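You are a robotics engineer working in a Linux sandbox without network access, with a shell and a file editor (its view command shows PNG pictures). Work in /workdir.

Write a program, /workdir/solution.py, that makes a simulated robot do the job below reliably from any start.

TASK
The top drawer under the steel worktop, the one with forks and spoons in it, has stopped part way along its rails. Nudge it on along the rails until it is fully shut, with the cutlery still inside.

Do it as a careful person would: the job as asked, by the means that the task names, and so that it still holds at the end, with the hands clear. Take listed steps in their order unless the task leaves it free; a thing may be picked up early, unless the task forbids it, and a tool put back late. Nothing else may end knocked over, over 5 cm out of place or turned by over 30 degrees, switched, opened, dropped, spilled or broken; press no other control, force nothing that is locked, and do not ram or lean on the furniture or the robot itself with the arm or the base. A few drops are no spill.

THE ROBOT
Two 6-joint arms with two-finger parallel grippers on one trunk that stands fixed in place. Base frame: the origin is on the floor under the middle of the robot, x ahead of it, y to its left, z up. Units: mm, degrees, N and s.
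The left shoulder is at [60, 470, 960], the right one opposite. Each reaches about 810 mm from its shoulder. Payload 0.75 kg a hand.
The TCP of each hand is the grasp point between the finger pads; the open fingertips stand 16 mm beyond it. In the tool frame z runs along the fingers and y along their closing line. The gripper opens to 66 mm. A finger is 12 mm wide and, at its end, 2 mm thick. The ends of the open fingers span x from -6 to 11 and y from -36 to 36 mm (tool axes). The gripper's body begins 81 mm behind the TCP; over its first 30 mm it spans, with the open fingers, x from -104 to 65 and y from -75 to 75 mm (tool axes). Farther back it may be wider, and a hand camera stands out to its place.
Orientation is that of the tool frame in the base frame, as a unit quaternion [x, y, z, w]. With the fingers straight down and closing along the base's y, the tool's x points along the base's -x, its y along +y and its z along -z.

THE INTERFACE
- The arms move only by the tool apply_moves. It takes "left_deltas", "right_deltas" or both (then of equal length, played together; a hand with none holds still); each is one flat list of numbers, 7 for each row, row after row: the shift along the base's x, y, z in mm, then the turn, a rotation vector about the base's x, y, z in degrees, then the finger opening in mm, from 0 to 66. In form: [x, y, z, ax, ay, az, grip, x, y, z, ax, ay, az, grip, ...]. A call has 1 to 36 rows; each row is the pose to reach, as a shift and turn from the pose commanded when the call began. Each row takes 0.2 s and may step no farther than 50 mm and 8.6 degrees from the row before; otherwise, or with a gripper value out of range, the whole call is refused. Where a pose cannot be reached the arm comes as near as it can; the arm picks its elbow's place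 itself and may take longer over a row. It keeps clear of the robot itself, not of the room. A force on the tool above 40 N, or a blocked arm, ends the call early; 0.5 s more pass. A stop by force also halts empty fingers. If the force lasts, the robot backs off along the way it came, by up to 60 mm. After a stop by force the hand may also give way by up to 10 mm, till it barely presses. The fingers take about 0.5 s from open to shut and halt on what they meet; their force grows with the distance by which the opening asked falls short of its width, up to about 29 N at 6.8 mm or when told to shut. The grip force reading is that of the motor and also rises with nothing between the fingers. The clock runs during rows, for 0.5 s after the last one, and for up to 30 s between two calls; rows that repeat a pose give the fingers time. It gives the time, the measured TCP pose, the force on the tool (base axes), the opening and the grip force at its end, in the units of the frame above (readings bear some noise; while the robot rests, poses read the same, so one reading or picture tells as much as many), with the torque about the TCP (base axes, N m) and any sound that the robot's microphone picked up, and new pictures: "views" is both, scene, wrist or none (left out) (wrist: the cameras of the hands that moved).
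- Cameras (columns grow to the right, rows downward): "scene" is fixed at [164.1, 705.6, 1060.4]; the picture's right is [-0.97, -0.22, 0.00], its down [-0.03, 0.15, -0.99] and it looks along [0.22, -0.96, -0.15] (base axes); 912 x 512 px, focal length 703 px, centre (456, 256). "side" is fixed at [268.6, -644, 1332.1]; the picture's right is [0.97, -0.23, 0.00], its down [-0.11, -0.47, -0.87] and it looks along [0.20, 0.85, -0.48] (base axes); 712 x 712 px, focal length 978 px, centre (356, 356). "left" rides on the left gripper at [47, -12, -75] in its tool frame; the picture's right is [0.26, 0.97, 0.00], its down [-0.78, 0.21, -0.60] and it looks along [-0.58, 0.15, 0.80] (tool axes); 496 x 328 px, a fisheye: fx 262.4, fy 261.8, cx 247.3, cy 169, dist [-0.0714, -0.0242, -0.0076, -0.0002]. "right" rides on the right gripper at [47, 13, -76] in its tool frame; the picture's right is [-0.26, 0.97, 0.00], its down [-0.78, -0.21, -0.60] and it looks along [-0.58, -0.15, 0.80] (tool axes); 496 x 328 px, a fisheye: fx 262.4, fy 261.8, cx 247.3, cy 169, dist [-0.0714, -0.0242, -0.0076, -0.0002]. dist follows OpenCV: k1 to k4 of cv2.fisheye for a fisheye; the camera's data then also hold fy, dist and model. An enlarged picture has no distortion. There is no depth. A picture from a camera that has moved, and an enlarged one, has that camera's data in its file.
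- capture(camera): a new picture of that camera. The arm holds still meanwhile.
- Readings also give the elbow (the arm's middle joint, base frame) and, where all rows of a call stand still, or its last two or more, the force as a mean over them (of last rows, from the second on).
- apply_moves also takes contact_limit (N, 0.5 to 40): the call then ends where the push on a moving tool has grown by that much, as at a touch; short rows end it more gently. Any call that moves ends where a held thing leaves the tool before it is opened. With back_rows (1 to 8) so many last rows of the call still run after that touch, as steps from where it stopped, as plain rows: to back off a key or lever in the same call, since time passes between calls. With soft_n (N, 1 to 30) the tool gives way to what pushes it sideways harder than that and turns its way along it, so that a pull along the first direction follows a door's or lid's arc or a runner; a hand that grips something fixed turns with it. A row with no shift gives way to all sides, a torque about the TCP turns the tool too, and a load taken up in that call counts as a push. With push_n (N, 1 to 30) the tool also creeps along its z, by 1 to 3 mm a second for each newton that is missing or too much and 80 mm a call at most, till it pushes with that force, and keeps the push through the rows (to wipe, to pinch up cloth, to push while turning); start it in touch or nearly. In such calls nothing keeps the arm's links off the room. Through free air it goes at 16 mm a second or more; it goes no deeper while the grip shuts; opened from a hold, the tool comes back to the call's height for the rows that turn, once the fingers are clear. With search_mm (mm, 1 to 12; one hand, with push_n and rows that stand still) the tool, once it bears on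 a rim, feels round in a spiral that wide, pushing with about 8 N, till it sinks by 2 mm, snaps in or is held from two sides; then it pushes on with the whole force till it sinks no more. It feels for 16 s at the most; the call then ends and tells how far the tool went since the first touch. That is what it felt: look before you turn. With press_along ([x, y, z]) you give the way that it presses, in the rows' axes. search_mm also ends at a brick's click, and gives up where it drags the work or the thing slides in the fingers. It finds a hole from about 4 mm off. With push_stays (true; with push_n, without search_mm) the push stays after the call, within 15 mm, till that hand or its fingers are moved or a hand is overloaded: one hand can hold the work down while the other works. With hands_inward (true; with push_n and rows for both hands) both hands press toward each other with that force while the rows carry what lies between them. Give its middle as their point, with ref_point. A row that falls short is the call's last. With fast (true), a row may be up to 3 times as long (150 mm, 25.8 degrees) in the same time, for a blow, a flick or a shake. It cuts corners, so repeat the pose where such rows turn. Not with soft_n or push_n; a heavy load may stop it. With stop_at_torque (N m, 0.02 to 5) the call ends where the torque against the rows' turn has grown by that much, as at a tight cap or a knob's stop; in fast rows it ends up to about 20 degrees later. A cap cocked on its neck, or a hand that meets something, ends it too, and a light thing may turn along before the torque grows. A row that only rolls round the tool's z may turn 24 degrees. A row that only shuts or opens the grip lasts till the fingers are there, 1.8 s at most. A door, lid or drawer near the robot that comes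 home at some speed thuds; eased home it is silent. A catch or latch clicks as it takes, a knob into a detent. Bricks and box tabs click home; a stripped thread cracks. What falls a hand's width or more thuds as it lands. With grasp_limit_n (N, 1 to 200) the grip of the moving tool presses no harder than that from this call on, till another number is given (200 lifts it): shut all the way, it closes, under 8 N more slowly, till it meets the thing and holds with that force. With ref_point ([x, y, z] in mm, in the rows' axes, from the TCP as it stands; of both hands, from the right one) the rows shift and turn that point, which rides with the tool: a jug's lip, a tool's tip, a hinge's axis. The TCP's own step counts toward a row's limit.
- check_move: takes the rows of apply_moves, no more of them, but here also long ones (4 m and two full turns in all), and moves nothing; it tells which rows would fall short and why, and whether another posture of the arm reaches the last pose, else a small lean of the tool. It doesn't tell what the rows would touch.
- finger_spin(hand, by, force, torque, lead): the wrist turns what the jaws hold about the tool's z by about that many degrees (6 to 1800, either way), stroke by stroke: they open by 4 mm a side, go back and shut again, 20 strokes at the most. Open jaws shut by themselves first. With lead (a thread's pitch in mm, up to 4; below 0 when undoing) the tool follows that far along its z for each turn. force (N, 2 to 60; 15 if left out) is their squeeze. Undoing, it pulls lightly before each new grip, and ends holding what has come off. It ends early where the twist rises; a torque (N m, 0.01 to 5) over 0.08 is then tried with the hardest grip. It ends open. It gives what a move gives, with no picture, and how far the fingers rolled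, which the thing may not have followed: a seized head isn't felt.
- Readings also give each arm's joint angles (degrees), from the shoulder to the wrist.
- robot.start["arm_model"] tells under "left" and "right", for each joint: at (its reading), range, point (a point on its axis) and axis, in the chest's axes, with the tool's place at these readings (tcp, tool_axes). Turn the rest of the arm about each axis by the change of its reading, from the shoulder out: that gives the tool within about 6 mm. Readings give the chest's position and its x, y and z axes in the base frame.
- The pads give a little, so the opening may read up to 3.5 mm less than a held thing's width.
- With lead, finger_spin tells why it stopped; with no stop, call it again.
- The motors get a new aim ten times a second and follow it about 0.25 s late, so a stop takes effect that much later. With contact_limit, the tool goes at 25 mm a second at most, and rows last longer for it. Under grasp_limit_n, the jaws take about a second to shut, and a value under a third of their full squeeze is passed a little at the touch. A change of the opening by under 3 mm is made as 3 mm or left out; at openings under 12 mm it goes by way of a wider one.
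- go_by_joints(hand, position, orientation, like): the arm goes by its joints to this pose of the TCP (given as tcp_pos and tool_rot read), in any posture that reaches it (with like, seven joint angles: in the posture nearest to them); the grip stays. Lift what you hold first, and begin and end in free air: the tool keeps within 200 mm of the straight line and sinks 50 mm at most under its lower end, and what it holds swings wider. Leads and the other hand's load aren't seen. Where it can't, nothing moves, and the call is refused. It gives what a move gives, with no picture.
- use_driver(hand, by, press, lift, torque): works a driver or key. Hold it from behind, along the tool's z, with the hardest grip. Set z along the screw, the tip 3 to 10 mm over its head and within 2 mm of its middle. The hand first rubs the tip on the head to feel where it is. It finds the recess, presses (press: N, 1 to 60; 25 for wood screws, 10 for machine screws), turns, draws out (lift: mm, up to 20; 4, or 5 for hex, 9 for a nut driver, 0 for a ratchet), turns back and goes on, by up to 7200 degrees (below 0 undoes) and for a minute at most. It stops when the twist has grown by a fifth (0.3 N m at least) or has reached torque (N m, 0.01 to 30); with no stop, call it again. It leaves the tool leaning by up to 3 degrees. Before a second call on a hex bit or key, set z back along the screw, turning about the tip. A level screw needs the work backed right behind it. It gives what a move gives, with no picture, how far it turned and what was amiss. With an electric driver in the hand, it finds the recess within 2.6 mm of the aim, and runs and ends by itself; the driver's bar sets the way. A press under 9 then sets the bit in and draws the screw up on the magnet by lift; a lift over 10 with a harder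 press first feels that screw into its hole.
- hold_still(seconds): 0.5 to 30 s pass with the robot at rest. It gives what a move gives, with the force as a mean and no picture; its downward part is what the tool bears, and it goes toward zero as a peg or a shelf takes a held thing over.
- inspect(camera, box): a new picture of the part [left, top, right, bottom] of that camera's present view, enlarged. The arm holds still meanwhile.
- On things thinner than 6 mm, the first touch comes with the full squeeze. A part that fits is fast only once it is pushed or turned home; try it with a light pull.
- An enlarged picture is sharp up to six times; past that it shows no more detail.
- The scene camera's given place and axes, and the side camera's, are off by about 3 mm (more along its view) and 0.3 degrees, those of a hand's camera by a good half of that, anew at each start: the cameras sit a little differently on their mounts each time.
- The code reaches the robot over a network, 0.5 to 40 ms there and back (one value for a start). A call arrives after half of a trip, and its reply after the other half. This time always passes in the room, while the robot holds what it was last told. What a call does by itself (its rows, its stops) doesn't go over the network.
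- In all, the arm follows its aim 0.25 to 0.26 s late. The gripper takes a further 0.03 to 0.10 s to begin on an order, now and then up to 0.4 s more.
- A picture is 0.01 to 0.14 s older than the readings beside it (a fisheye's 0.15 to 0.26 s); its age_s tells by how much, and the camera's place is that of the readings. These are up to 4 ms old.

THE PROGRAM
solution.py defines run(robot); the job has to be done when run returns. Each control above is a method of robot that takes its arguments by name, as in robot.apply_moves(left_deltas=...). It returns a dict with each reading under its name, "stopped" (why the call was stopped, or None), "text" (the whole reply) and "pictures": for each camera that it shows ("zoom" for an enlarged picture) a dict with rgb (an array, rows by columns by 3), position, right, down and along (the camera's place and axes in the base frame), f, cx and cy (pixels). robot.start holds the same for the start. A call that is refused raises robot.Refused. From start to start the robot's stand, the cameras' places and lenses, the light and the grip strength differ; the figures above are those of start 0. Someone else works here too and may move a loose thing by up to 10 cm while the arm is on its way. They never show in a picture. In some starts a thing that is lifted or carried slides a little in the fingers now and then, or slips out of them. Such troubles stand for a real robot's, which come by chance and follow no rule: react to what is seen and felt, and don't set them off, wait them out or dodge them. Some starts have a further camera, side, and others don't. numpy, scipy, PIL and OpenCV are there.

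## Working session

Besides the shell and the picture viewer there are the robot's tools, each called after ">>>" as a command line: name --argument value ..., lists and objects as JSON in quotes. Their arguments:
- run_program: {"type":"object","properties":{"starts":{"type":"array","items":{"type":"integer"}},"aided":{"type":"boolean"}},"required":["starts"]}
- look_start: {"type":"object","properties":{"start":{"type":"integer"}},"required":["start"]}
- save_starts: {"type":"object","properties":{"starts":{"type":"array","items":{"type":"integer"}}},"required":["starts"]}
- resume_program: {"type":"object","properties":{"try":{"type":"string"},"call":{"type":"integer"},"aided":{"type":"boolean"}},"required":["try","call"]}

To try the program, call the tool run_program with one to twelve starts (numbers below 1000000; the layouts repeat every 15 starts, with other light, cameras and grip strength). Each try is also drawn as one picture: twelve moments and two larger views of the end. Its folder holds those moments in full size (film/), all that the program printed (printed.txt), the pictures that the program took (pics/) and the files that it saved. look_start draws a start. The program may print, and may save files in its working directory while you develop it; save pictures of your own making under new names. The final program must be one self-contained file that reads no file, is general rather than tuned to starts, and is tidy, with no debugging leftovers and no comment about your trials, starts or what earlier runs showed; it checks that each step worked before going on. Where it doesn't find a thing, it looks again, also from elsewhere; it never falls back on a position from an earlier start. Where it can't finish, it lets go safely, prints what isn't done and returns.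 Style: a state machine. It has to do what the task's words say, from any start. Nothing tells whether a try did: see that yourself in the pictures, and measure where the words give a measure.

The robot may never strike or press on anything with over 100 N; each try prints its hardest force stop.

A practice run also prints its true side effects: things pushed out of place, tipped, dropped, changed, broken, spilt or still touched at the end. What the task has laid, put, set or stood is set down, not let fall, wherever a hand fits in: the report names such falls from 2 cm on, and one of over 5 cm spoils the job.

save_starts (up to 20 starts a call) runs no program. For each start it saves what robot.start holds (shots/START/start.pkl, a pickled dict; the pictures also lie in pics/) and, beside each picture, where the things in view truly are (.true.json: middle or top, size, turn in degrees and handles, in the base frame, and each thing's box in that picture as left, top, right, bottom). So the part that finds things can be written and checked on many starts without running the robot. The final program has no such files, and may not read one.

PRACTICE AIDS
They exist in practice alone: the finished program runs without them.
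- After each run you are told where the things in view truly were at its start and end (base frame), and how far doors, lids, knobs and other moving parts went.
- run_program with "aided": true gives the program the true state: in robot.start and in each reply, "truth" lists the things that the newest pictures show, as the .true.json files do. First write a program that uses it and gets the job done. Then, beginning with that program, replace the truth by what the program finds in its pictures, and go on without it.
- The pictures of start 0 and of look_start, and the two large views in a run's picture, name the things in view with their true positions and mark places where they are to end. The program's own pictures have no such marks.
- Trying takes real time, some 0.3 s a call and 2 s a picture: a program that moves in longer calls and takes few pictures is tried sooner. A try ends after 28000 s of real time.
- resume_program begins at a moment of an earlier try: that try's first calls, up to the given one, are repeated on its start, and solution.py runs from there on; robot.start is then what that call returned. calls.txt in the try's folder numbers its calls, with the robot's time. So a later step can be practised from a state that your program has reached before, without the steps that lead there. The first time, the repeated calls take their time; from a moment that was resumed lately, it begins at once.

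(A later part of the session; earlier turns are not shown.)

```bash
cd /workdir; ls; cat head.py vision.py motion.py > solution.py; python3 -c "import solution"; wc -l solution.py; cat solution.py
```

```text
a1.py
cal.py
cal2.py
collect.py
fits_left.pkl
fits_scene.pkl
good_v1.py
harness.py
head.py
lib.py
mont.py
motion.py
ov.py
pics
runs
shots
solution.py
start0
summ.py
t1.py
t2.py
t3.py
tri.py
v
vision.py
590 solution.py
"""Nudges the cutlery drawer under the steel worktop shut.

The drawer is found by fitting its outline, and the worktop's, to the edges in
the pictures. One hand then pushes on its front with closed fingertips, eases
it home and withdraws, and the cameras measure whether it is shut.
"""
from dataclasses import dataclass
from enum import Enum, auto

import cv2
import numpy as np
from scipy.ndimage import maximum_filter
from scipy.spatial.transform import Rotation

# ---------------------------------------------------------------------------
# The shape of the furniture (mm). The drawer's frame has its origin in the
# middle of its face, x along the rails into the cabinet, y left and z up.
# ---------------------------------------------------------------------------
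FACE_HEIGHT = 792.0             # middle of the face over the floor
HALF_WIDTH = 223.5
HALF_HEIGHT = 69.5
BOARD = 18.0                    # thickness of the front
PANEL_Y = 187.5                 # half size of the panel within the frame
PANEL_Z = 33.5
BAR_X = -37.5                   # the handle: a bar on two posts
BAR_Y = 100.0
BAR_RADIUS = 5.0
POST_Y = 80.0
POST_RADIUS = 4.5
BOX_OUTER_Y = 193.0             # the rim of the box behind the front
BOX_INNER_Y = 180.5
BOX_TOP = 39.5
OVERHANG = 33.0                 # of the worktop over the shut face
WORKTOP_LOW = 72.5
WORKTOP_HIGH = 117.0
WORKTOP_Y = 600.0
ROBOT_DECK = ((-400, -600, 790), (175, 600, 835))   # the robot's own; base frame


@dataclass
class Outline:
    """Points on the furniture's edges, in the drawer's frame."""
    point: np.ndarray
    tangent: np.ndarray
    radius: np.ndarray          # signed: which flank of a round bar
    fixed: np.ndarray           # part of the cabinet, not of the drawer
    own: np.ndarray             # an edge that no neighbouring front shares

    def __getitem__(self, chosen):
        return Outline(*(column[chosen] for column in vars(self).values()))


def make_outline():
    rows = []

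    def edge(a, b, count, radius=0.0, fixed=False, own=False):
        span = np.subtract(b, a)
        for share in (np.arange(count) + 0.5) / count:
            rows.append((a + share * span, span / np.linalg.norm(span), radius, fixed, own))

    w, h = HALF_WIDTH, HALF_HEIGHT
    edge((0, -w, h), (0, w, h), 16)
    edge((BOARD, -w, h), (BOARD, w, h), 24)
    edge((0, -w, -h), (0, w, -h), 16)
    for s in (-1, 1):
        edge((0, s * w, h), (BOARD, s * w, h), 3)
        edge((0, s * w, -h), (0, s * w, h), 10)
        edge((BOARD, s * w, -h), (BOARD, s * w, h), 10)
        edge((0, -PANEL_Y, s * PANEL_Z), (0, PANEL_Y, s * PANEL_Z), 12, own=True)
        edge((0, s * PANEL_Y, -PANEL_Z), (0, s * PANEL_Y, PANEL_Z), 6, own=True)
        edge((BAR_X, -BAR_Y, 0), (BAR_X, BAR_Y, 0), 18, s * BAR_RADIUS, own=True)
        for radius in (-POST_RADIUS, POST_RADIUS):
            edge((BAR_X + BAR_RADIUS, s * POST_Y, 0), (0, s * POST_Y, 0), 5, radius, own=True)
        for y in (BOX_INNER_Y, BOX_OUTER_Y):
            edge((BOARD, s * y, BOX_TOP), (170, s * y, BOX_TOP), 8)
    for z in (WORKTOP_LOW, WORKTOP_HIGH):
        edge((-OVERHANG, -WORKTOP_Y, z), (-OVERHANG, WORKTOP_Y, z), 50, fixed=True)
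    return Outline(*map(np.array, zip(*rows)))


OUTLINE = make_outline()


# ---------------------------------------------------------------------------
# Seeing: the outline is laid over the edges of a picture. A hypothesis holds
# the middle of the face as it would stand when shut, the heading of the
# rails, how far the drawer is open, and the error in the camera's aim.
# ---------------------------------------------------------------------------
PLACE, HEIGHT, HEADING, OPENING, AIM = slice(0, 3), 2, 3, 4, slice(5, 8)
DIRECTIONS = 18                 # edge directions that are told apart
COARSE, MEDIUM, FINE = 5.0, 2.5, 1.2    # px by which an edge may be missed
MAX_OPENING = 480.0
DRAWER_SUPPORT = 0.46           # least share of the outline that has to lie on edges
WORKTOP_SUPPORT = 0.2
CHANCE_SUPPORT = 0.25           # the share that clutter alone gives


def turn_about_z(degrees):
    return Rotation.from_rotvec(np.multiply.outer(degrees, [0, 0, 1]), degrees=True)


def hidden(eye, points, low, high):
    """Tells for each point whether a box lies between it and the eye."""
    ray = points - eye
    ray[np.abs(ray) < 1e-9] = 1e-9
    a, b = (np.add(low, 0.5) - eye) / ray, (np.add(high, -0.5) - eye) / ray
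    enter, leave = np.minimum(a, b).max(axis=1), np.maximum(a, b).min(axis=1)
    return (enter < leave) & (enter < 1) & (leave > 0)


class View:
    """One picture, with its edges sorted by direction."""

    def __init__(self, picture, on_hand):
        self.picture = picture
        self.eye = np.asarray(picture["position"], float)
        self.axes = np.array([picture[k] for k in ("right", "down", "along")], float)
        self.aim_error = 4.0 if on_hand else 0.3
        self.height, self.width = picture["rgb"].shape[:2]
        layers = self.edge_layers(picture["rgb"])
        self.maps = {
            blur: np.array([np.minimum(2.5 * blur * cv2.GaussianBlur(layer, (0, 0), blur), 1)
                            for layer in layers])
            for blur in (COARSE, MEDIUM, FINE)}

    @staticmethod
    def edge_layers(rgb):
        shade = np.log(cv2.GaussianBlur(np.asarray(rgb, np.float32), (0, 0), 0.9) + 20)
        gx, gy = cv2.Sobel(shade, -1, 1, 0) / 8, cv2.Sobel(shade, -1, 0, 1) / 8
        xx, yy, xy = (gx * gx).mean(axis=2), (gy * gy).mean(axis=2), (gx * gy).mean(axis=2)
        ridge = cv2.Canny(np.int16(gx * 1e4), np.int16(gy * 1e4), 80, 160, L2gradient=True) > 0
        strength = ridge * (xx + yy) / (xx + yy + 0.025 ** 2)
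        normal = 0.5 * np.arctan2(2 * xy, xx - yy)
        return [strength * np.exp(-0.5 * (np.sin(normal - k * np.pi / DIRECTIONS) / 0.2) ** 2)
                for k in range(DIRECTIONS)]

    def pixels(self, rays):
        """Columns and rows of rays that are given in the camera's axes."""
        lens = self.picture
        x, y, z = np.moveaxis(rays, -1, 0)
        if lens.get("model") == "fisheye":
            across = np.hypot(x, y) + 1e-9
            angle = np.arctan2(across, z)
            bent = angle * np.polyval([*lens["dist"][::-1], 1], angle ** 2)
            scale = np.where(angle < 1.05, bent, 100) / across
        else:
            scale = 1 / np.maximum(z, 1e-3)
        return (lens["cx"] + lens["f"] * x * scale,
                lens["cy"] + lens.get("fy", lens["f"]) * y * scale)

    def evidence(self, guesses, outline, blur):
        """For each guess and point: how well an edge lies there, and if it is in the picture."""
        guesses = np.atleast_2d(guesses)
        heading = turn_about_z(guesses[:, HEADING]).as_matrix()
        offset = np.einsum("ni,nij->nj", guesses[:, PLACE] - self.eye, heading)
        rays = outline.point + offset[:, None]
        rays[..., 0] -= guesses[:, OPENING, None] * ~outline.fixed
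        bars = outline.radius != 0
        flank = np.cross(outline.tangent[bars], rays[:, bars])
        rays[:, bars] += flank * (outline.radius[bars] / np.linalg.norm(flank, axis=2))[..., None]
        aim = Rotation.from_rotvec(guesses[:, AIM], degrees=True).as_matrix()
        to_camera = (self.axes @ aim @ heading).transpose(0, 2, 1)
        u, v = self.pixels(rays @ to_camera)
        u_next, v_next = self.pixels((rays + outline.tangent) @ to_camera)
        normal = np.arctan2(u_next - u, v - v_next)
        layer = np.rint(normal * DIRECTIONS / np.pi).astype(int) % DIRECTIONS
        inside = (u >= 1) & (u < self.width - 1) & (v >= 1) & (v < self.height - 1)
        found = self.maps[blur][layer, (v * inside).astype(int), (u * inside).astype(int)]
        return found * inside, inside

    def visible(self, guess):
        """The part of the outline that neither the furniture nor the robot's deck hides."""
        heading = turn_about_z(guess[HEADING])
        eye = heading.inv().apply(self.eye - guess[PLACE])
        face = -guess[OPENING]
        points = OUTLINE.point + np.outer(~OUTLINE.fixed, [face, 0, 0])
        covered = hidden(self.eye, heading.apply(points) + guess[PLACE], *ROBOT_DECK)
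        for box in (((face, -HALF_WIDTH, -HALF_HEIGHT), (face + BOARD, HALF_WIDTH, HALF_HEIGHT)),
                    ((face + BOARD, -BOX_OUTER_Y, -BOX_TOP), (BOARD + 2, BOX_OUTER_Y, BOX_TOP)),
                    ((-OVERHANG, -1e3, WORKTOP_LOW), (1e3, 1e3, WORKTOP_HIGH)),
                    ((BOARD, -1e3, -FACE_HEIGHT), (1e3, 1e3, WORKTOP_LOW))):
            covered |= hidden(eye, points, *box)
        return OUTLINE[~covered]

    def candidates(self, count):
        """The best places of drawer and worktop on a grid over the room ahead of the robot."""
        along, across = np.arange(200, 900, 8.0), np.arange(-400, 401, 16.0)
        headings = np.arange(-30, 31, 2.5)
        front = OUTLINE[~OUTLINE.fixed & (OUTLINE.point[:, 0] < 100)][::3]
        worktop = OUTLINE[OUTLINE.fixed][::3]
        scores, shut_at = [], []
        for heading in headings:
            grid = np.zeros((len(along), len(across), 8))
            grid[..., 0], grid[..., 1], grid[..., HEIGHT] = along[:, None], across, FACE_HEIGHT
            grid[..., PLACE] = grid[..., PLACE] @ turn_about_z(heading).as_matrix().T
            grid[..., HEADING] = heading
            of_front = self.evidence(grid.reshape(-1, 8), front, COARSE)[0].sum(axis=1)
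            of_worktop = self.evidence(grid[:, len(across) // 2], worktop, COARSE)[0].sum(axis=1)
            opening = along - along[:, None]
            behind = np.where((opening >= 0) & (opening <= MAX_OPENING), of_worktop, -1)
            scores.append(of_front.reshape(len(along), -1) + behind.max(axis=1)[:, None])
            shut_at.append(along[behind.argmax(axis=1)])
        scores = np.array(scores)
        peaks = np.argwhere(scores == maximum_filter(scores, size=3))
        for k, i, j in peaks[np.argsort(-scores[tuple(peaks.T)])[:count]]:
            place = turn_about_z(headings[k]).apply([shut_at[k][i], across[j], FACE_HEIGHT])
            yield np.array([*place, headings[k], shut_at[k][i] - along[i], 0, 0, 0])

    def merit(self, guesses, outline, blur):
        """Edge evidence, less a penalty for an unlikely height or camera error."""
        guesses = np.atleast_2d(guesses)
        unlikely = (((guesses[:, HEIGHT] - FACE_HEIGHT) / 5) ** 2
                    + ((guesses[:, AIM] / self.aim_error) ** 2).sum(axis=1)
                    + np.minimum(guesses[:, OPENING] + 3, 0) ** 2)
        return self.evidence(guesses, outline, blur)[0].sum(axis=1) - unlikely

    def refine(self, guess):
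        """Moves a guess to the best fit nearby, by the cross-entropy method."""
        random = np.random.default_rng(0)
        spread = np.diag(np.square([6, 12, 4, 1.2, 6] + [0.5 * self.aim_error] * 3))
        for blur in (COARSE, MEDIUM, FINE):
            outline = self.visible(guess)
            for _ in range(8):
                steps = random.multivariate_normal(np.zeros(8), spread, 120)
                best = steps[np.argsort(-self.merit(guess + steps, outline, blur))[:16]]
                guess = guess + best.mean(axis=0)
                spread = 0.5 * spread + 0.5 * best.T @ best / len(best)
        return guess

    def support(self, guess, outline):
        """The share of these points that lie on an edge; few points in view count for little."""
        found, inside = self.evidence(guess, outline, FINE)
        return found.sum() / max(inside.sum(), 0.4 * len(outline.point), 30)

    def fitness(self, guess, blur=FINE):
        return self.merit(guess, self.visible(guess), blur)[0]

    def place_cabinet(self, guess):
        """Keeps the drawer where it is and slides the cabinet to where it fits best."""
        shift = np.zeros(8)
        shift[PLACE], shift[OPENING] = turn_about_z(guess[HEADING]).apply([1, 0, 0]), 1
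        return max((guess + (opening - guess[OPENING]) * shift
                    for opening in np.arange(0, MAX_OPENING, 4.0)),
                   key=lambda moved: self.fitness(moved, MEDIUM))

    def trusted(self, fit):
        """The fit, if both the drawer and the worktop show where it has them; else None."""
        seen = self.visible(fit)
        enough = (self.support(fit, seen[~seen.fixed]) >= DRAWER_SUPPORT
                  and self.support(fit, seen[seen.fixed]) >= WORKTOP_SUPPORT)
        return fit if enough else None

    def find(self):
        """Searches the whole picture for the drawer."""
        fits = [self.refine(self.place_cabinet(guess)) for guess in self.candidates(8)]
        fits.sort(key=self.fitness)
        fits += [self.refine(self.place_cabinet(fit)) for fit in fits[-3:]]
        return self.trusted(max(fits, key=self.fitness))

    def find_near(self, expected):
        """Searches round the expected place, as far as this camera may be off."""
        spread = [6, 6, 3, 1, 20] + [self.aim_error] * 3
        guesses = np.random.default_rng(0).normal(expected, spread, (6000, 8))
        order = np.argsort(-self.merit(guesses, self.visible(expected), COARSE))
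        return self.trusted(max(map(self.refine, guesses[order[:12]]), key=self.fitness))

    def follow(self, earlier):
        """Measures the opening anew, where this camera has already placed the cabinet."""
        def agreement(guess):
            seen = self.visible(guess)
            found, inside = self.evidence(guess, seen[seen.own], FINE)
            return found.sum() - CHANCE_SUPPORT * inside.sum()

        openings = np.arange(-10, earlier[OPENING] + 120)
        guesses = np.tile(earlier, (len(openings), 1))
        guesses[:, OPENING] = openings
        fit = max(guesses, key=agreement)
        seen = self.visible(fit)
        return fit if self.support(fit, seen[seen.own]) >= DRAWER_SUPPORT else None


def consensus(fits, opening_within):
    """The mean of the fits that agree, if they are the majority; else None."""
    fits = np.array([fit for fit in fits if fit is not None])
    if len(fits) == 0:
        return None
    apart = np.abs(fits - fits[:, None])[..., :OPENING + 1]
    agree = (apart <= [35, 40, 25, 8, opening_within]).all(axis=2)
    group = agree[agree.sum(axis=1).argmax()]
    return fits[group].mean(axis=0) if 2 * group.sum() > len(fits) else None


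# ---------------------------------------------------------------------------
# Moving (mm, degrees, N, s). "Gap" is how far the fingertips stand before
# the plane of the shut face, along the rails.
# ---------------------------------------------------------------------------
SIDES = {"left": 1, "right": -1}
FINGERS_DOWN = Rotation.from_quat([0, 1, 0, 0])
FINGERTIP = np.array([0.0, 0.0, 16.0])  # in the tool frame
CLOSED, OPEN = 0.0, 66.0
ROW_TIME, ROW_TURN, MAX_ROWS = 0.2, 6.0, 34
FREE_SPEED, PUSH_SPEED, CREEP_SPEED = 120.0, 25.0, 10.0
ON_COURSE = 25.0                # how far the soft arm may rest from its command

LANE_Y = (BAR_Y + HALF_WIDTH) / 2       # between the handle and the front's end
HOVER = WORKTOP_HIGH + 40       # fingertips over the face's middle, in transit
STANDOFF = 38.0                 # before the face, where the hand goes down
LEAST_ENTRY_GAP = OVERHANG + 80
RETREAT_GAP, RETREAT_LEAN = 200.0, 35.0   # from here the hand's camera sees the shut front
STEEP, FLAT = 22.0, 65.0        # the fingers' lean from the vertical
STROKE, SEAT_STEP = 45.0, 2.0
SEAT_GAP, LAST_GAP = 28.0, -45.0        # the stretch in which the end stop is felt for
TOUCH_LIMITS = (20.0, 28.0, 36.0)       # for a stroke: the first, and after each stop
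LIGHT_PRESS, FIRM_PRESS = 6.0, 25.0     # at the stop: after the catch's click, and without it
SHUT_WITHIN = 7.0               # what the cameras can tell from fully shut
HAND_ROOM = 190.0               # sideways between the two hands
LOOKOUTS = ((270, 110, 1070), (235, 150, 1050), (330, 130, 1070))   # y toward the hand's side
MAX_ATTEMPTS = 4


class Arm:
    """One arm, with the pose that it was last told and its latest readings."""

    def __init__(self, robot, name):
        self.robot, self.name, self.side = robot, name, SIDES[name]
        self.reply = robot.start
        self.command = self.pose()
        self.sounds = ""

    def pose(self):
        return (np.array(self.reply[f"{self.name}_tcp_pos"], float),
                Rotation.from_quat(self.reply[f"{self.name}_tool_rot"]))

    def tip(self):
        position, rotation = self.pose()
        return position + rotation.apply(FINGERTIP)

    def force(self):
        return np.array(self.reply.get(f"{self.name}_mean force", self.reply[f"{self.name}_force"]))

    def rows(self, poses, grip):
        origin, frame = self.command
        rows = [[*(position - origin), *(rotation * frame.inv()).as_rotvec(degrees=True), grip]
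                for position, rotation in poses]
        return {f"{self.name}_deltas": np.ravel(rows).tolist()}

    def reaches(self, poses):
        return "fall short" not in self.robot.check_move(**self.rows(poses, CLOSED))["text"]

    def move(self, goal, speed, grip=CLOSED, **limits):
        """Goes straight to a pose, and tells whether it got there without a stop."""
        origin, frame = self.command
        shift, turn = goal[0] - origin, (goal[1] * frame.inv()).as_rotvec(degrees=True)
        count = int(np.ceil(max(np.linalg.norm(shift) / (speed * ROW_TIME),
                                np.linalg.norm(turn) / ROW_TURN, 1)))
        path = [(origin + share * shift, Rotation.from_rotvec(share * turn, degrees=True) * frame)
                for share in np.arange(1, count + 1) / count]
        for first in range(0, count, MAX_ROWS):
            part = path[first:first + MAX_ROWS]
            self.reply = self.robot.apply_moves(**self.rows(part + part[-1:], grip), **limits)
            self.sounds += str(self.reply.get("heard") or "")
            if self.reply["stopped"]:
                self.command = self.pose()
                return False
            self.command = part[-1]
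        return np.linalg.norm(self.pose()[0] - goal[0]) < ON_COURSE


class Lane:
    """The line along the rails on which one hand's fingertips push."""

    def __init__(self, drawer, side):
        self.heading = turn_about_z(drawer[HEADING])
        self.inward = self.heading.apply([1.0, 0.0, 0.0])
        self.end = drawer[PLACE] + self.heading.apply([0.0, side * LANE_Y, 0.0])
        self.entry = max(drawer[OPENING] + STANDOFF, LEAST_ENTRY_GAP)

    def gap(self, tip):
        return (self.end - tip) @ self.inward

    def pose(self, gap, height=0.0, lean=None):
        """The fingers are steep beside the robot's deck, and flat under the worktop."""
        tip = self.end - gap * self.inward + [0, 0, height]
        if lean is None:
            lean = min(np.interp(gap, [OVERHANG + 40, OVERHANG + 160], [FLAT, STEEP]),
                       np.interp(tip[0] - ROBOT_DECK[1][0], [130, 230], [STEEP, FLAT]))
        rotation = self.heading * Rotation.from_euler("y", -lean, degrees=True) * FINGERS_DOWN
        return tip - rotation.apply(FINGERTIP), rotation


# ---------------------------------------------------------------------------
# The job: each state does one step, checks it, and names the next state.
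# ---------------------------------------------------------------------------
class State(Enum):
    LOOK = auto()
    LOOK_AGAIN = auto()
    PLAN = auto()
    APPROACH = auto()
    LOWER = auto()
    NUDGE = auto()
    SEAT = auto()
    WITHDRAW = auto()
    CHECK = auto()
    DONE = auto()
    FAILED = auto()


class Job:
    def __init__(self, robot):
        self.robot = robot
        self.arms = [Arm(robot, name) for name in SIDES]
        self.cameras = [name for name in ("scene", "side") if name in robot.start["pictures"]]
        self.lookouts = list(LOOKOUTS)
        self.fits = {}          # the drawer as each fixed camera sees it
        self.drawer = None      # and as they see it together
        self.arm = self.lane = None
        self.attempts = 0
        self.drag = 0.0         # the force read while hand and drawer glide
        self.lowered = self.seated = False
        self.trouble = ""

    def run(self):
        steps = {State.LOOK: self.look, State.LOOK_AGAIN: self.look_again, State.PLAN: self.plan,
                 State.APPROACH: self.approach, State.LOWER: self.lower, State.NUDGE: self.nudge,
                 State.SEAT: self.seat, State.WITHDRAW: self.withdraw, State.CHECK: self.check}
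        state = State.LOOK
        while state in steps:
            try:
                state = steps[state]()
            except self.robot.Refused as refusal:
                can_withdraw = self.lowered and state is not State.WITHDRAW
                state = self.setback(f"a call was refused: {refusal}",
                                     State.WITHDRAW if can_withdraw else State.FAILED)
        if state is State.DONE:
            print("Done: the drawer is shut and the hands are clear.")
        else:
            print(f"Not done: the drawer is not known to be shut ({self.trouble}).")

    def setback(self, trouble, then):
        self.trouble = trouble
        print(f"Setback: {trouble}.")
        return then

    def view(self, camera):
        picture = self.robot.capture(camera=camera)["pictures"][camera]
        return View(picture, on_hand=camera in SIDES)

    def follow(self):
        return [self.view(camera).follow(fit) for camera, fit in self.fits.items()
                if fit is not None]

    def gap(self):
        return self.lane.gap(self.arm.tip())

    def push(self):
        return -self.arm.force() @ self.lane.inward

    def clicked(self):
        return "click" in self.arm.sounds

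    def adopt(self, fits):
        """Takes the drawer's place from the fits, and forgets those that are at odds with it."""
        self.drawer = consensus(fits, opening_within=20)
        if self.drawer is None:
            return self.setback("the pictures don't show the drawer clearly", State.LOOK_AGAIN)
        self.fits = {camera: fit for camera, fit in self.fits.items()
                     if consensus([fit, self.drawer], opening_within=20) is not None}
        print(f"The drawer is open by {self.drawer[OPENING]:.0f} mm; its face belongs at "
              f"{self.drawer[PLACE].round().tolist()}, heading {self.drawer[HEADING]:.1f}.")
        return State.PLAN

    def look(self):
        self.fits = {camera: View(self.robot.start["pictures"][camera], on_hand=False).find()
                     for camera in self.cameras}
        return self.adopt(self.fits.values())

    def look_again(self):
        """Lifts the hands to another place and looks with their cameras too."""
        if not self.lookouts:
            return State.FAILED
        lookout = np.array(self.lookouts.pop(0), float)
        for arm in sorted(self.arms, key=lambda arm: arm.side * arm.pose()[0][1]):
            if not arm.move((lookout * [1, arm.side, 1], FINGERS_DOWN), FREE_SPEED, OPEN):
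                return self.setback("a hand didn't reach its lookout", State.LOOK_AGAIN)
        self.fits = {camera: self.view(camera).find() for camera in self.cameras}
        return self.adopt([*self.fits.values(), *(self.view(hand).find() for hand in SIDES)])

    def plan(self):
        """Picks a hand that reaches, the one away from the scene camera if it can."""
        self.attempts += 1
        if self.attempts > MAX_ATTEMPTS:
            return State.FAILED
        camera_y = self.robot.start["pictures"]["scene"]["position"][1]
        far, near = sorted(self.arms, key=lambda arm: arm.side * camera_y)
        for arm, idle in ((far, near), (near, far)):
            lane = Lane(self.drawer, arm.side)
            stroke = [lane.pose(gap) for gap in np.linspace(lane.entry, LAST_GAP, 8)]
            if self.make_room(idle, lane) and arm.reaches([lane.pose(lane.entry, HOVER), *stroke]):
                self.arm, self.lane, self.seated, arm.sounds = arm, lane, False, ""
                return State.APPROACH
        return self.setback("neither hand reaches the drawer's front", State.LOOK_AGAIN)

    @staticmethod
    def make_room(idle, lane):
        position, rotation = idle.command
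        lack = HAND_ROOM - idle.side * (position[1] - lane.pose(lane.entry)[0][1])
        return lack <= 0 or idle.move((position + [0, idle.side * lack, 0], rotation),
                                      FREE_SPEED, OPEN)

    def approach(self):
        """Goes over the space before the drawer, and sees that the drawer hasn't moved."""
        if not self.arm.move(self.lane.pose(self.lane.entry, HOVER), FREE_SPEED):
            return self.setback("the hand didn't get over the drawer's front", State.LOOK_AGAIN)
        now = consensus(self.follow(), opening_within=10)
        if now is not None and abs(now[OPENING] - self.drawer[OPENING]) > 12:
            self.drawer[OPENING] = now[OPENING]
            return self.setback("the drawer has moved", State.PLAN)
        return State.LOWER

    def lower(self):
        self.lowered = True
        entry = self.lane.pose(self.lane.entry)
        if self.arm.move(entry, PUSH_SPEED, contact_limit=TOUCH_LIMITS[0]):
            return State.NUDGE
        # The joints' friction can pass for a touch; a real one stops the hand again.
        if self.arm.move(entry, CREEP_SPEED, contact_limit=TOUCH_LIMITS[0]):
            return State.NUDGE
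        self.lowered = not self.arm.move(self.lane.pose(self.lane.entry, HOVER), FREE_SPEED)
        return self.setback("the hand met something on its way down",
                            State.WITHDRAW if self.lowered else State.LOOK_AGAIN)

    def nudge(self):
        """Pushes the drawer along, stroke by stroke, until it is nearly home."""
        gap, stops = self.lane.entry, 0
        while gap > SEAT_GAP and not self.clicked():
            gap = max(gap - STROKE, SEAT_GAP)
            if self.arm.move(self.lane.pose(gap), CREEP_SPEED if stops else PUSH_SPEED,
                             contact_limit=TOUCH_LIMITS[stops]):
                self.drag, stops = self.push(), 0
                continue
            gap, stops = self.gap(), stops + 1
            if stops == len(TOUCH_LIMITS):
                return self.setback(f"the push is blocked {gap:.0f} mm short", State.WITHDRAW)
        return State.SEAT

    def seat(self):
        """Eases on until the front no longer gives way."""
        position, rotation = self.arm.command
        begin = self.lane.gap(position + rotation.apply(FINGERTIP))
        for gap in np.arange(begin - SEAT_STEP, LAST_GAP, -SEAT_STEP):
            before = self.gap()
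            blocked = not self.arm.move(self.lane.pose(gap), CREEP_SPEED)
            stalled = before - self.gap() < SEAT_STEP / 2
            press = self.push() - self.drag
            if blocked or (stalled and press > (LIGHT_PRESS if self.clicked() else FIRM_PRESS)):
                self.seated = True
                print(f"The {self.arm.name} hand feels the stop, "
                      f"{'after' if self.clicked() else 'without'} a click.")
                return State.WITHDRAW
        return self.setback("no end stop was felt", State.WITHDRAW)

    def withdraw(self):
        """Backs out along the rails, then rises clear of the furniture."""
        out = min(max(self.gap() + STANDOFF, LEAST_ENTRY_GAP), self.lane.entry)
        away = self.lane.pose(max(out, RETREAT_GAP), HOVER, RETREAT_LEAN)
        for pose, grip in ((self.lane.pose(out), CLOSED), (away, CLOSED), (away, OPEN)):
            if not (self.arm.move(pose, FREE_SPEED, grip) or self.arm.move(pose, PUSH_SPEED, grip)):
                return self.setback("the hand can't withdraw", State.FAILED)
        self.lowered = False
        return State.CHECK

    def check(self):
        """Measures the opening with the hand away; the hand's camera settles a doubt."""
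        fits = self.follow()
        now = consensus(fits, opening_within=10)
        if now is None:
            expected = np.array([*self.drawer[:OPENING], 0, 0, 0, 0])
            fits.append(self.view(self.arm.name).find_near(expected))
            now = consensus(fits, opening_within=10)
        if now is None:
            return self.setback("the pictures don't show whether it is shut", State.LOOK_AGAIN)
        self.drawer[OPENING] = now[OPENING]
        print(f"The cameras measure an opening of {now[OPENING]:.1f} mm.")
        if now[OPENING] > SHUT_WITHIN:
            return self.setback(f"it is still open by {now[OPENING]:.0f} mm", State.PLAN)
        return State.DONE if self.seated else State.LOOK_AGAIN


def run(robot):
    Job(robot).run()
```

```bash
cd /workdir; ls runs; for s in 16 8 5; do echo "== $s"; cat runs/006_start$s/printed.txt; cut -c1-200 runs/006_start$s/moves.txt | tail -32; done
```

```text
003_start0
003_start1
004_start0
004_start11
004_start13
004_start14
004_start15
004_start2
004_start3
004_start4
004_start456789
004_start6
004_start7
004_start9
005_start1
005_start100
005_start13
006_start11
006_start16
006_start17
006_start19
006_start5
006_start6
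006_start8
006_start987654
== 16
MODE stops
The drawer is open by 200 mm; its face belongs at [537.0, -13.0, 793.0], heading -0.0.
The right hand feels the stop, after a click.
The cameras measure an opening of -1.5 mm.
Done: the drawer is shut and the hands are clear.
r 5.3 [ 292. -175.  965.] [ 0.7 -0.2 -3.5] [ 7. 12.  1.] True {}  
r 13.2 [ 292. -175.  808.] [ 0.  -1.   7.5] [1. 2. 6.] True {'contact_limit': 7.0}  
r 14.4 [ 337. -175.  808.] [-42.5  -2.6   3.9] [ 4.  7. -2.] False {'contact_limit': 7.0} stopped in row 3 (right hand): the force on the tool changed by as much as was asked; the commanded pose now l
r 19.7 [ 340. -175.  808.] [-5.4 -0.2  2.9] [-10.  -9.   6.] True {'contact_limit': 20.0}  
r 22.2 [ 381. -175.  805.] [-3.1  2.3  3.2] [-2. -1.  5.] True {'contact_limit': 7.0}  
r 23.5 [ 423. -175.  802.] [-38.7   0.    0.2] [ 4.  5. -6.] False {'contact_limit': 7.0} stopped in row 4 (right hand): the force on the tool changed by as much as was asked; the commanded pose now l
r 28.7 [ 427. -175.  802.] [-4.7  1.6  5.1] [-7. -5.  6.] True {'contact_limit': 20.0}  
r 31.2 [ 470. -175.  800.] [-4.1  1.7  4.9] [-8. -7.  7.] True {'contact_limit': 7.0}  
r 33.0 [ 494. -175.  800.] [-2.   2.2  6.2] [-9. -7.  6.] True {'contact_limit': 7.0}  
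r 33.9 [ 496. -175.  800.] [-0.2  2.1  7.1] [-9. -7.  7.] True {}  click
r 34.8 [ 498. -175.  800.] [-1.3  1.2  6.4] [-8. -6.  7.] True {}  
r 36.0 [ 500. -175.  800.] [-0.8  1.7  6.8] [-9. -8.  7.] True {}  
r 37.1 [ 502. -175.  800.] [-1.2  1.8  6.4] [-9. -7.  6.] True {}  
r 38.3 [ 504. -175.  800.] [-1.2  1.   6.5] [-9. -7.  5.] True {}  
r 39.2 [ 506. -175.  800.] [-1.8  0.9  7. ] [-8. -8.  7.] True {}  
r 40.3 [ 508. -175.  800.] [-1.5  1.2  7.3] [-8. -9.  6.] True {}  
r 41.5 [ 510. -175.  800.] [-1.4  2.4  6.8] [-10.  -9.   8.] True {}  
r 42.4 [ 512. -175.  800.] [-3.2  2.6  6.6] [-16. -11.  10.] True {}  
r 44.2 [ 412. -175.  803.] [-0.1 -1.  -4.7] [  6.   8. -10.] True {}  
r 46.5 [ 328. -175.  963.] [ 1.4  2.2 -4.1] [-0.  0. -8.] True {}  
r 47.8 [ 328. -175.  963.] [ 0.6  2.9 -3.2] [ 1.  0. -8.] True {}  
== 8
MODE half
The drawer is open by 199 mm; its face belongs at [533.0, 35.0, 790.0], heading -0.1.
The cameras measure an opening of 82.5 mm.
Setback: it is still open by 82 mm.
The left hand feels the stop, after a click.
The cameras measure an opening of -0.5 mm.
Done: the drawer is shut and the hands are clear.
l 12.9 [290. 197. 805.] [ 0.6 -0.1  8.7] [-1. -2.  8.] True {'contact_limit': 20.0}  
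l 15.4 [335. 197. 805.] [-5.2  3.2  4.5] [-11.  11.   5.] True {'contact_limit': 20.0}  
l 17.9 [376. 197. 803.] [-2.3 -1.5  6.1] [-1. -2.  5.] True {'contact_limit': 20.0}  
l 20.4 [418. 197. 800.] [-6.5 -1.8  4.4] [-10.   7.   8.] True {'contact_limit': 20.0}  
l 22.1 [439. 197. 798.] [-6.  -1.6  3.5] [-9.  6.  9.] True {'contact_limit': 20.0}  
l 23.4 [398. 197. 801.] [-1.7  4.4 -7.1] [  7.  -8. -12.] True {}  
l 25.8 [324. 197. 961.] [-1.7  3.1 -8.3] [  2.  -0. -10.] True {}  
l 27.1 [324. 197. 961.] [-2.1  1.6 -7.3] [ 1. -1. -9.] True {}  
l 29.2 [401. 197. 958.] [-2.9  2.5  2.5] [-9. 10.  0.] True {}  
l 37.0 [401. 197. 801.] [-0.5 -0.8  6.5] [0. 0. 6.] True {'contact_limit': 20.0}  
l 39.5 [443. 197. 797.] [-5.5  1.   2.9] [-9.  6.  9.] True {'contact_limit': 20.0}  
l 42.0 [488. 197. 797.] [-5.2  1.3  3.2] [-11.   8.   9.] True {'contact_limit': 20.0}  
l 42.9 [491. 197. 797.] [-5.   1.5  3.2] [-13.   7.   8.] True {'contact_limit': 20.0}  
l 43.9 [493. 197. 797.] [-5.6  1.3  3.1] [-13.   8.   8.] True {}  
l 45.0 [495. 197. 797.] [-5.3  1.3  3.2] [-12.   8.   8.] True {}  
l 45.9 [497. 197. 797.] [-4.3  1.4  3.3] [-12.   9.   8.] True {}  
l 47.0 [499. 197. 797.] [-4.8  1.4  3.2] [-13.   8.   9.] True {}  
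l 47.9 [501. 197. 797.] [-5.   1.3  3.2] [-12.   8.   9.] True {}  
l 48.8 [503. 197. 797.] [-4.9  1.4  3.2] [-11.   8.   9.] True {}  
l 49.8 [505. 197. 797.] [-3.2  2.6  3.8] [-9.  7.  8.] True {}  click
l 50.7 [507. 197. 797.] [-2.9  2.1  3.9] [-8.  8.  7.] True {}  
l 51.6 [509. 197. 797.] [-3.5  2.2  3.2] [-8.  8.  8.] True {}  
l 52.7 [511. 197. 797.] [-3.4  2.3  3.6] [-8.  8.  8.] True {}  
l 53.6 [513. 197. 797.] [-3.3  2.4  3.5] [-9.  7.  7.] True {}  
l 54.5 [515. 197. 797.] [-3.1  1.6  3.7] [-9.  8.  8.] True {}  
l 55.4 [517. 197. 797.] [-3.3  1.7  3.5] [-10.   7.   7.] True {}  
l 56.4 [519. 197. 797.] [-3.1  1.8  3.4] [-9.  7.  9.] True {}  
l 57.3 [521. 197. 797.] [-4.6  1.8  3.4] [-14.   8.  10.] True {}  
l 58.2 [523. 197. 797.] [-6.4  1.5  3. ] [-21.  12.  12.] True {}  
l 59.9 [408. 197. 801.] [-1.8  4.8 -8.2] [  6.  -9. -12.] True {}  
l 62.2 [324. 197. 961.] [-1.4  3.3 -8.2] [  2.  -1. -10.] True {}  
l 63.5 [324. 197. 961.] [-1.6  2.8 -7.3] [ 2. -1. -9.] True {}  
== 5
MODE blind
Setback: the pictures don't show the drawer clearly.
The drawer is open by 199 mm; its face belongs at [531.0, 35.0, 792.0], heading 0.6.
The left hand feels the stop, after a click.
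The cameras measure an opening of -0.4 mm.
Done: the drawer is shut and the hands are clear.
r 1.6 [ 270. -110. 1070.] [  1.8   2.9 -10.3] [ 3.  1. -7.] True {}  
l 3.5 [ 270.  110. 1070.] [ 1.   0.  -9.8] [ -1.   3. -10.] True {}  
l 9.8 [286. 194. 964.] [-0.7 -0.6 -1.6] [  8. -14.   1.] True {}  
l 16.9 [286. 194. 807.] [-0.2 -0.3  8.7] [ 1. -2.  7.] True {'contact_limit': 20.0}  
l 19.5 [331. 194. 807.] [-5.3  3.4  4.6] [-11.  10.   6.] True {'contact_limit': 20.0}  
l 22.0 [372. 195. 805.] [-2.6 -0.7  5.6] [-0. -2.  5.] True {'contact_limit': 20.0}  
l 24.5 [414. 195. 802.] [-6.8  0.2  3.5] [-10.   6.   8.] True {'contact_limit': 20.0}  
l 27.0 [457. 196. 799.] [-6.9 -0.2  2.1] [-10.   7.   8.] True {'contact_limit': 20.0}  
l 29.0 [487. 196. 799.] [-7.4 -0.6  2. ] [-12.   7.   8.] True {'contact_limit': 20.0}  
l 29.9 [489. 196. 799.] [-6.9 -0.7  2.1] [-13.   6.   8.] True {}  
l 31.0 [491. 196. 799.] [-6.5 -0.7  2.1] [-14.   7.   8.] True {}  
l 31.9 [493. 196. 799.] [-6.6 -0.7  2.3] [-13.   8.   8.] True {}  
l 33.1 [495. 196. 799.] [-7.2 -0.7  2. ] [-13.   7.   7.] True {}  
l 34.0 [497. 196. 799.] [-4.1  2.8  2.6] [-9.  7.  8.] True {}  click
l 34.9 [499. 196. 799.] [-4.8  2.7  3.3] [-9.  8.  7.] True {}  
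l 36.1 [501. 196. 799.] [-4.8  3.1  3.3] [-9.  8.  7.] True {}  
l 37.0 [503. 196. 799.] [-4.5  2.2  3.1] [-9.  7.  7.] True {}  
l 37.9 [505. 196. 799.] [-4.2  2.4  3.2] [-10.   8.   8.] True {}  
l 38.8 [507. 196. 799.] [-3.8  3.2  3. ] [-10.   7.   8.] True {}  
l 39.8 [509. 196. 799.] [-4.3  3.4  3. ] [-9.  7.  7.] True {}  
l 40.9 [511. 196. 799.] [-3.7  3.1  2.9] [-8.  7.  7.] True {}  
l 41.8 [513. 196. 799.] [-5.2  3.   2.7] [-14.   9.   9.] True {}  
l 42.8 [515. 196. 799.] [-7.   2.9  2.4] [-22.  14.  13.] True {}  
l 44.5 [404. 195. 803.] [-2.9  5.1 -8. ] [  8. -11. -12.] True {}  
l 46.8 [320. 194. 963.] [-1.7  4.1 -8.3] [  2.  -1. -10.] True {}  
l 48.1 [320. 194. 963.] [-2.3  2.7 -7.3] [ 1.  0. -9.] True {}  
```

```bash
cd /workdir; grep -n -i -E "harness|truth|open\(|imwrite|pickle|start[0-9]|trial" solution.py; python3 -m pyflakes solution.py 2>&1 | head; awk 'length>100' solution.py
```

```text
python3.13: No module named pyflakes
```

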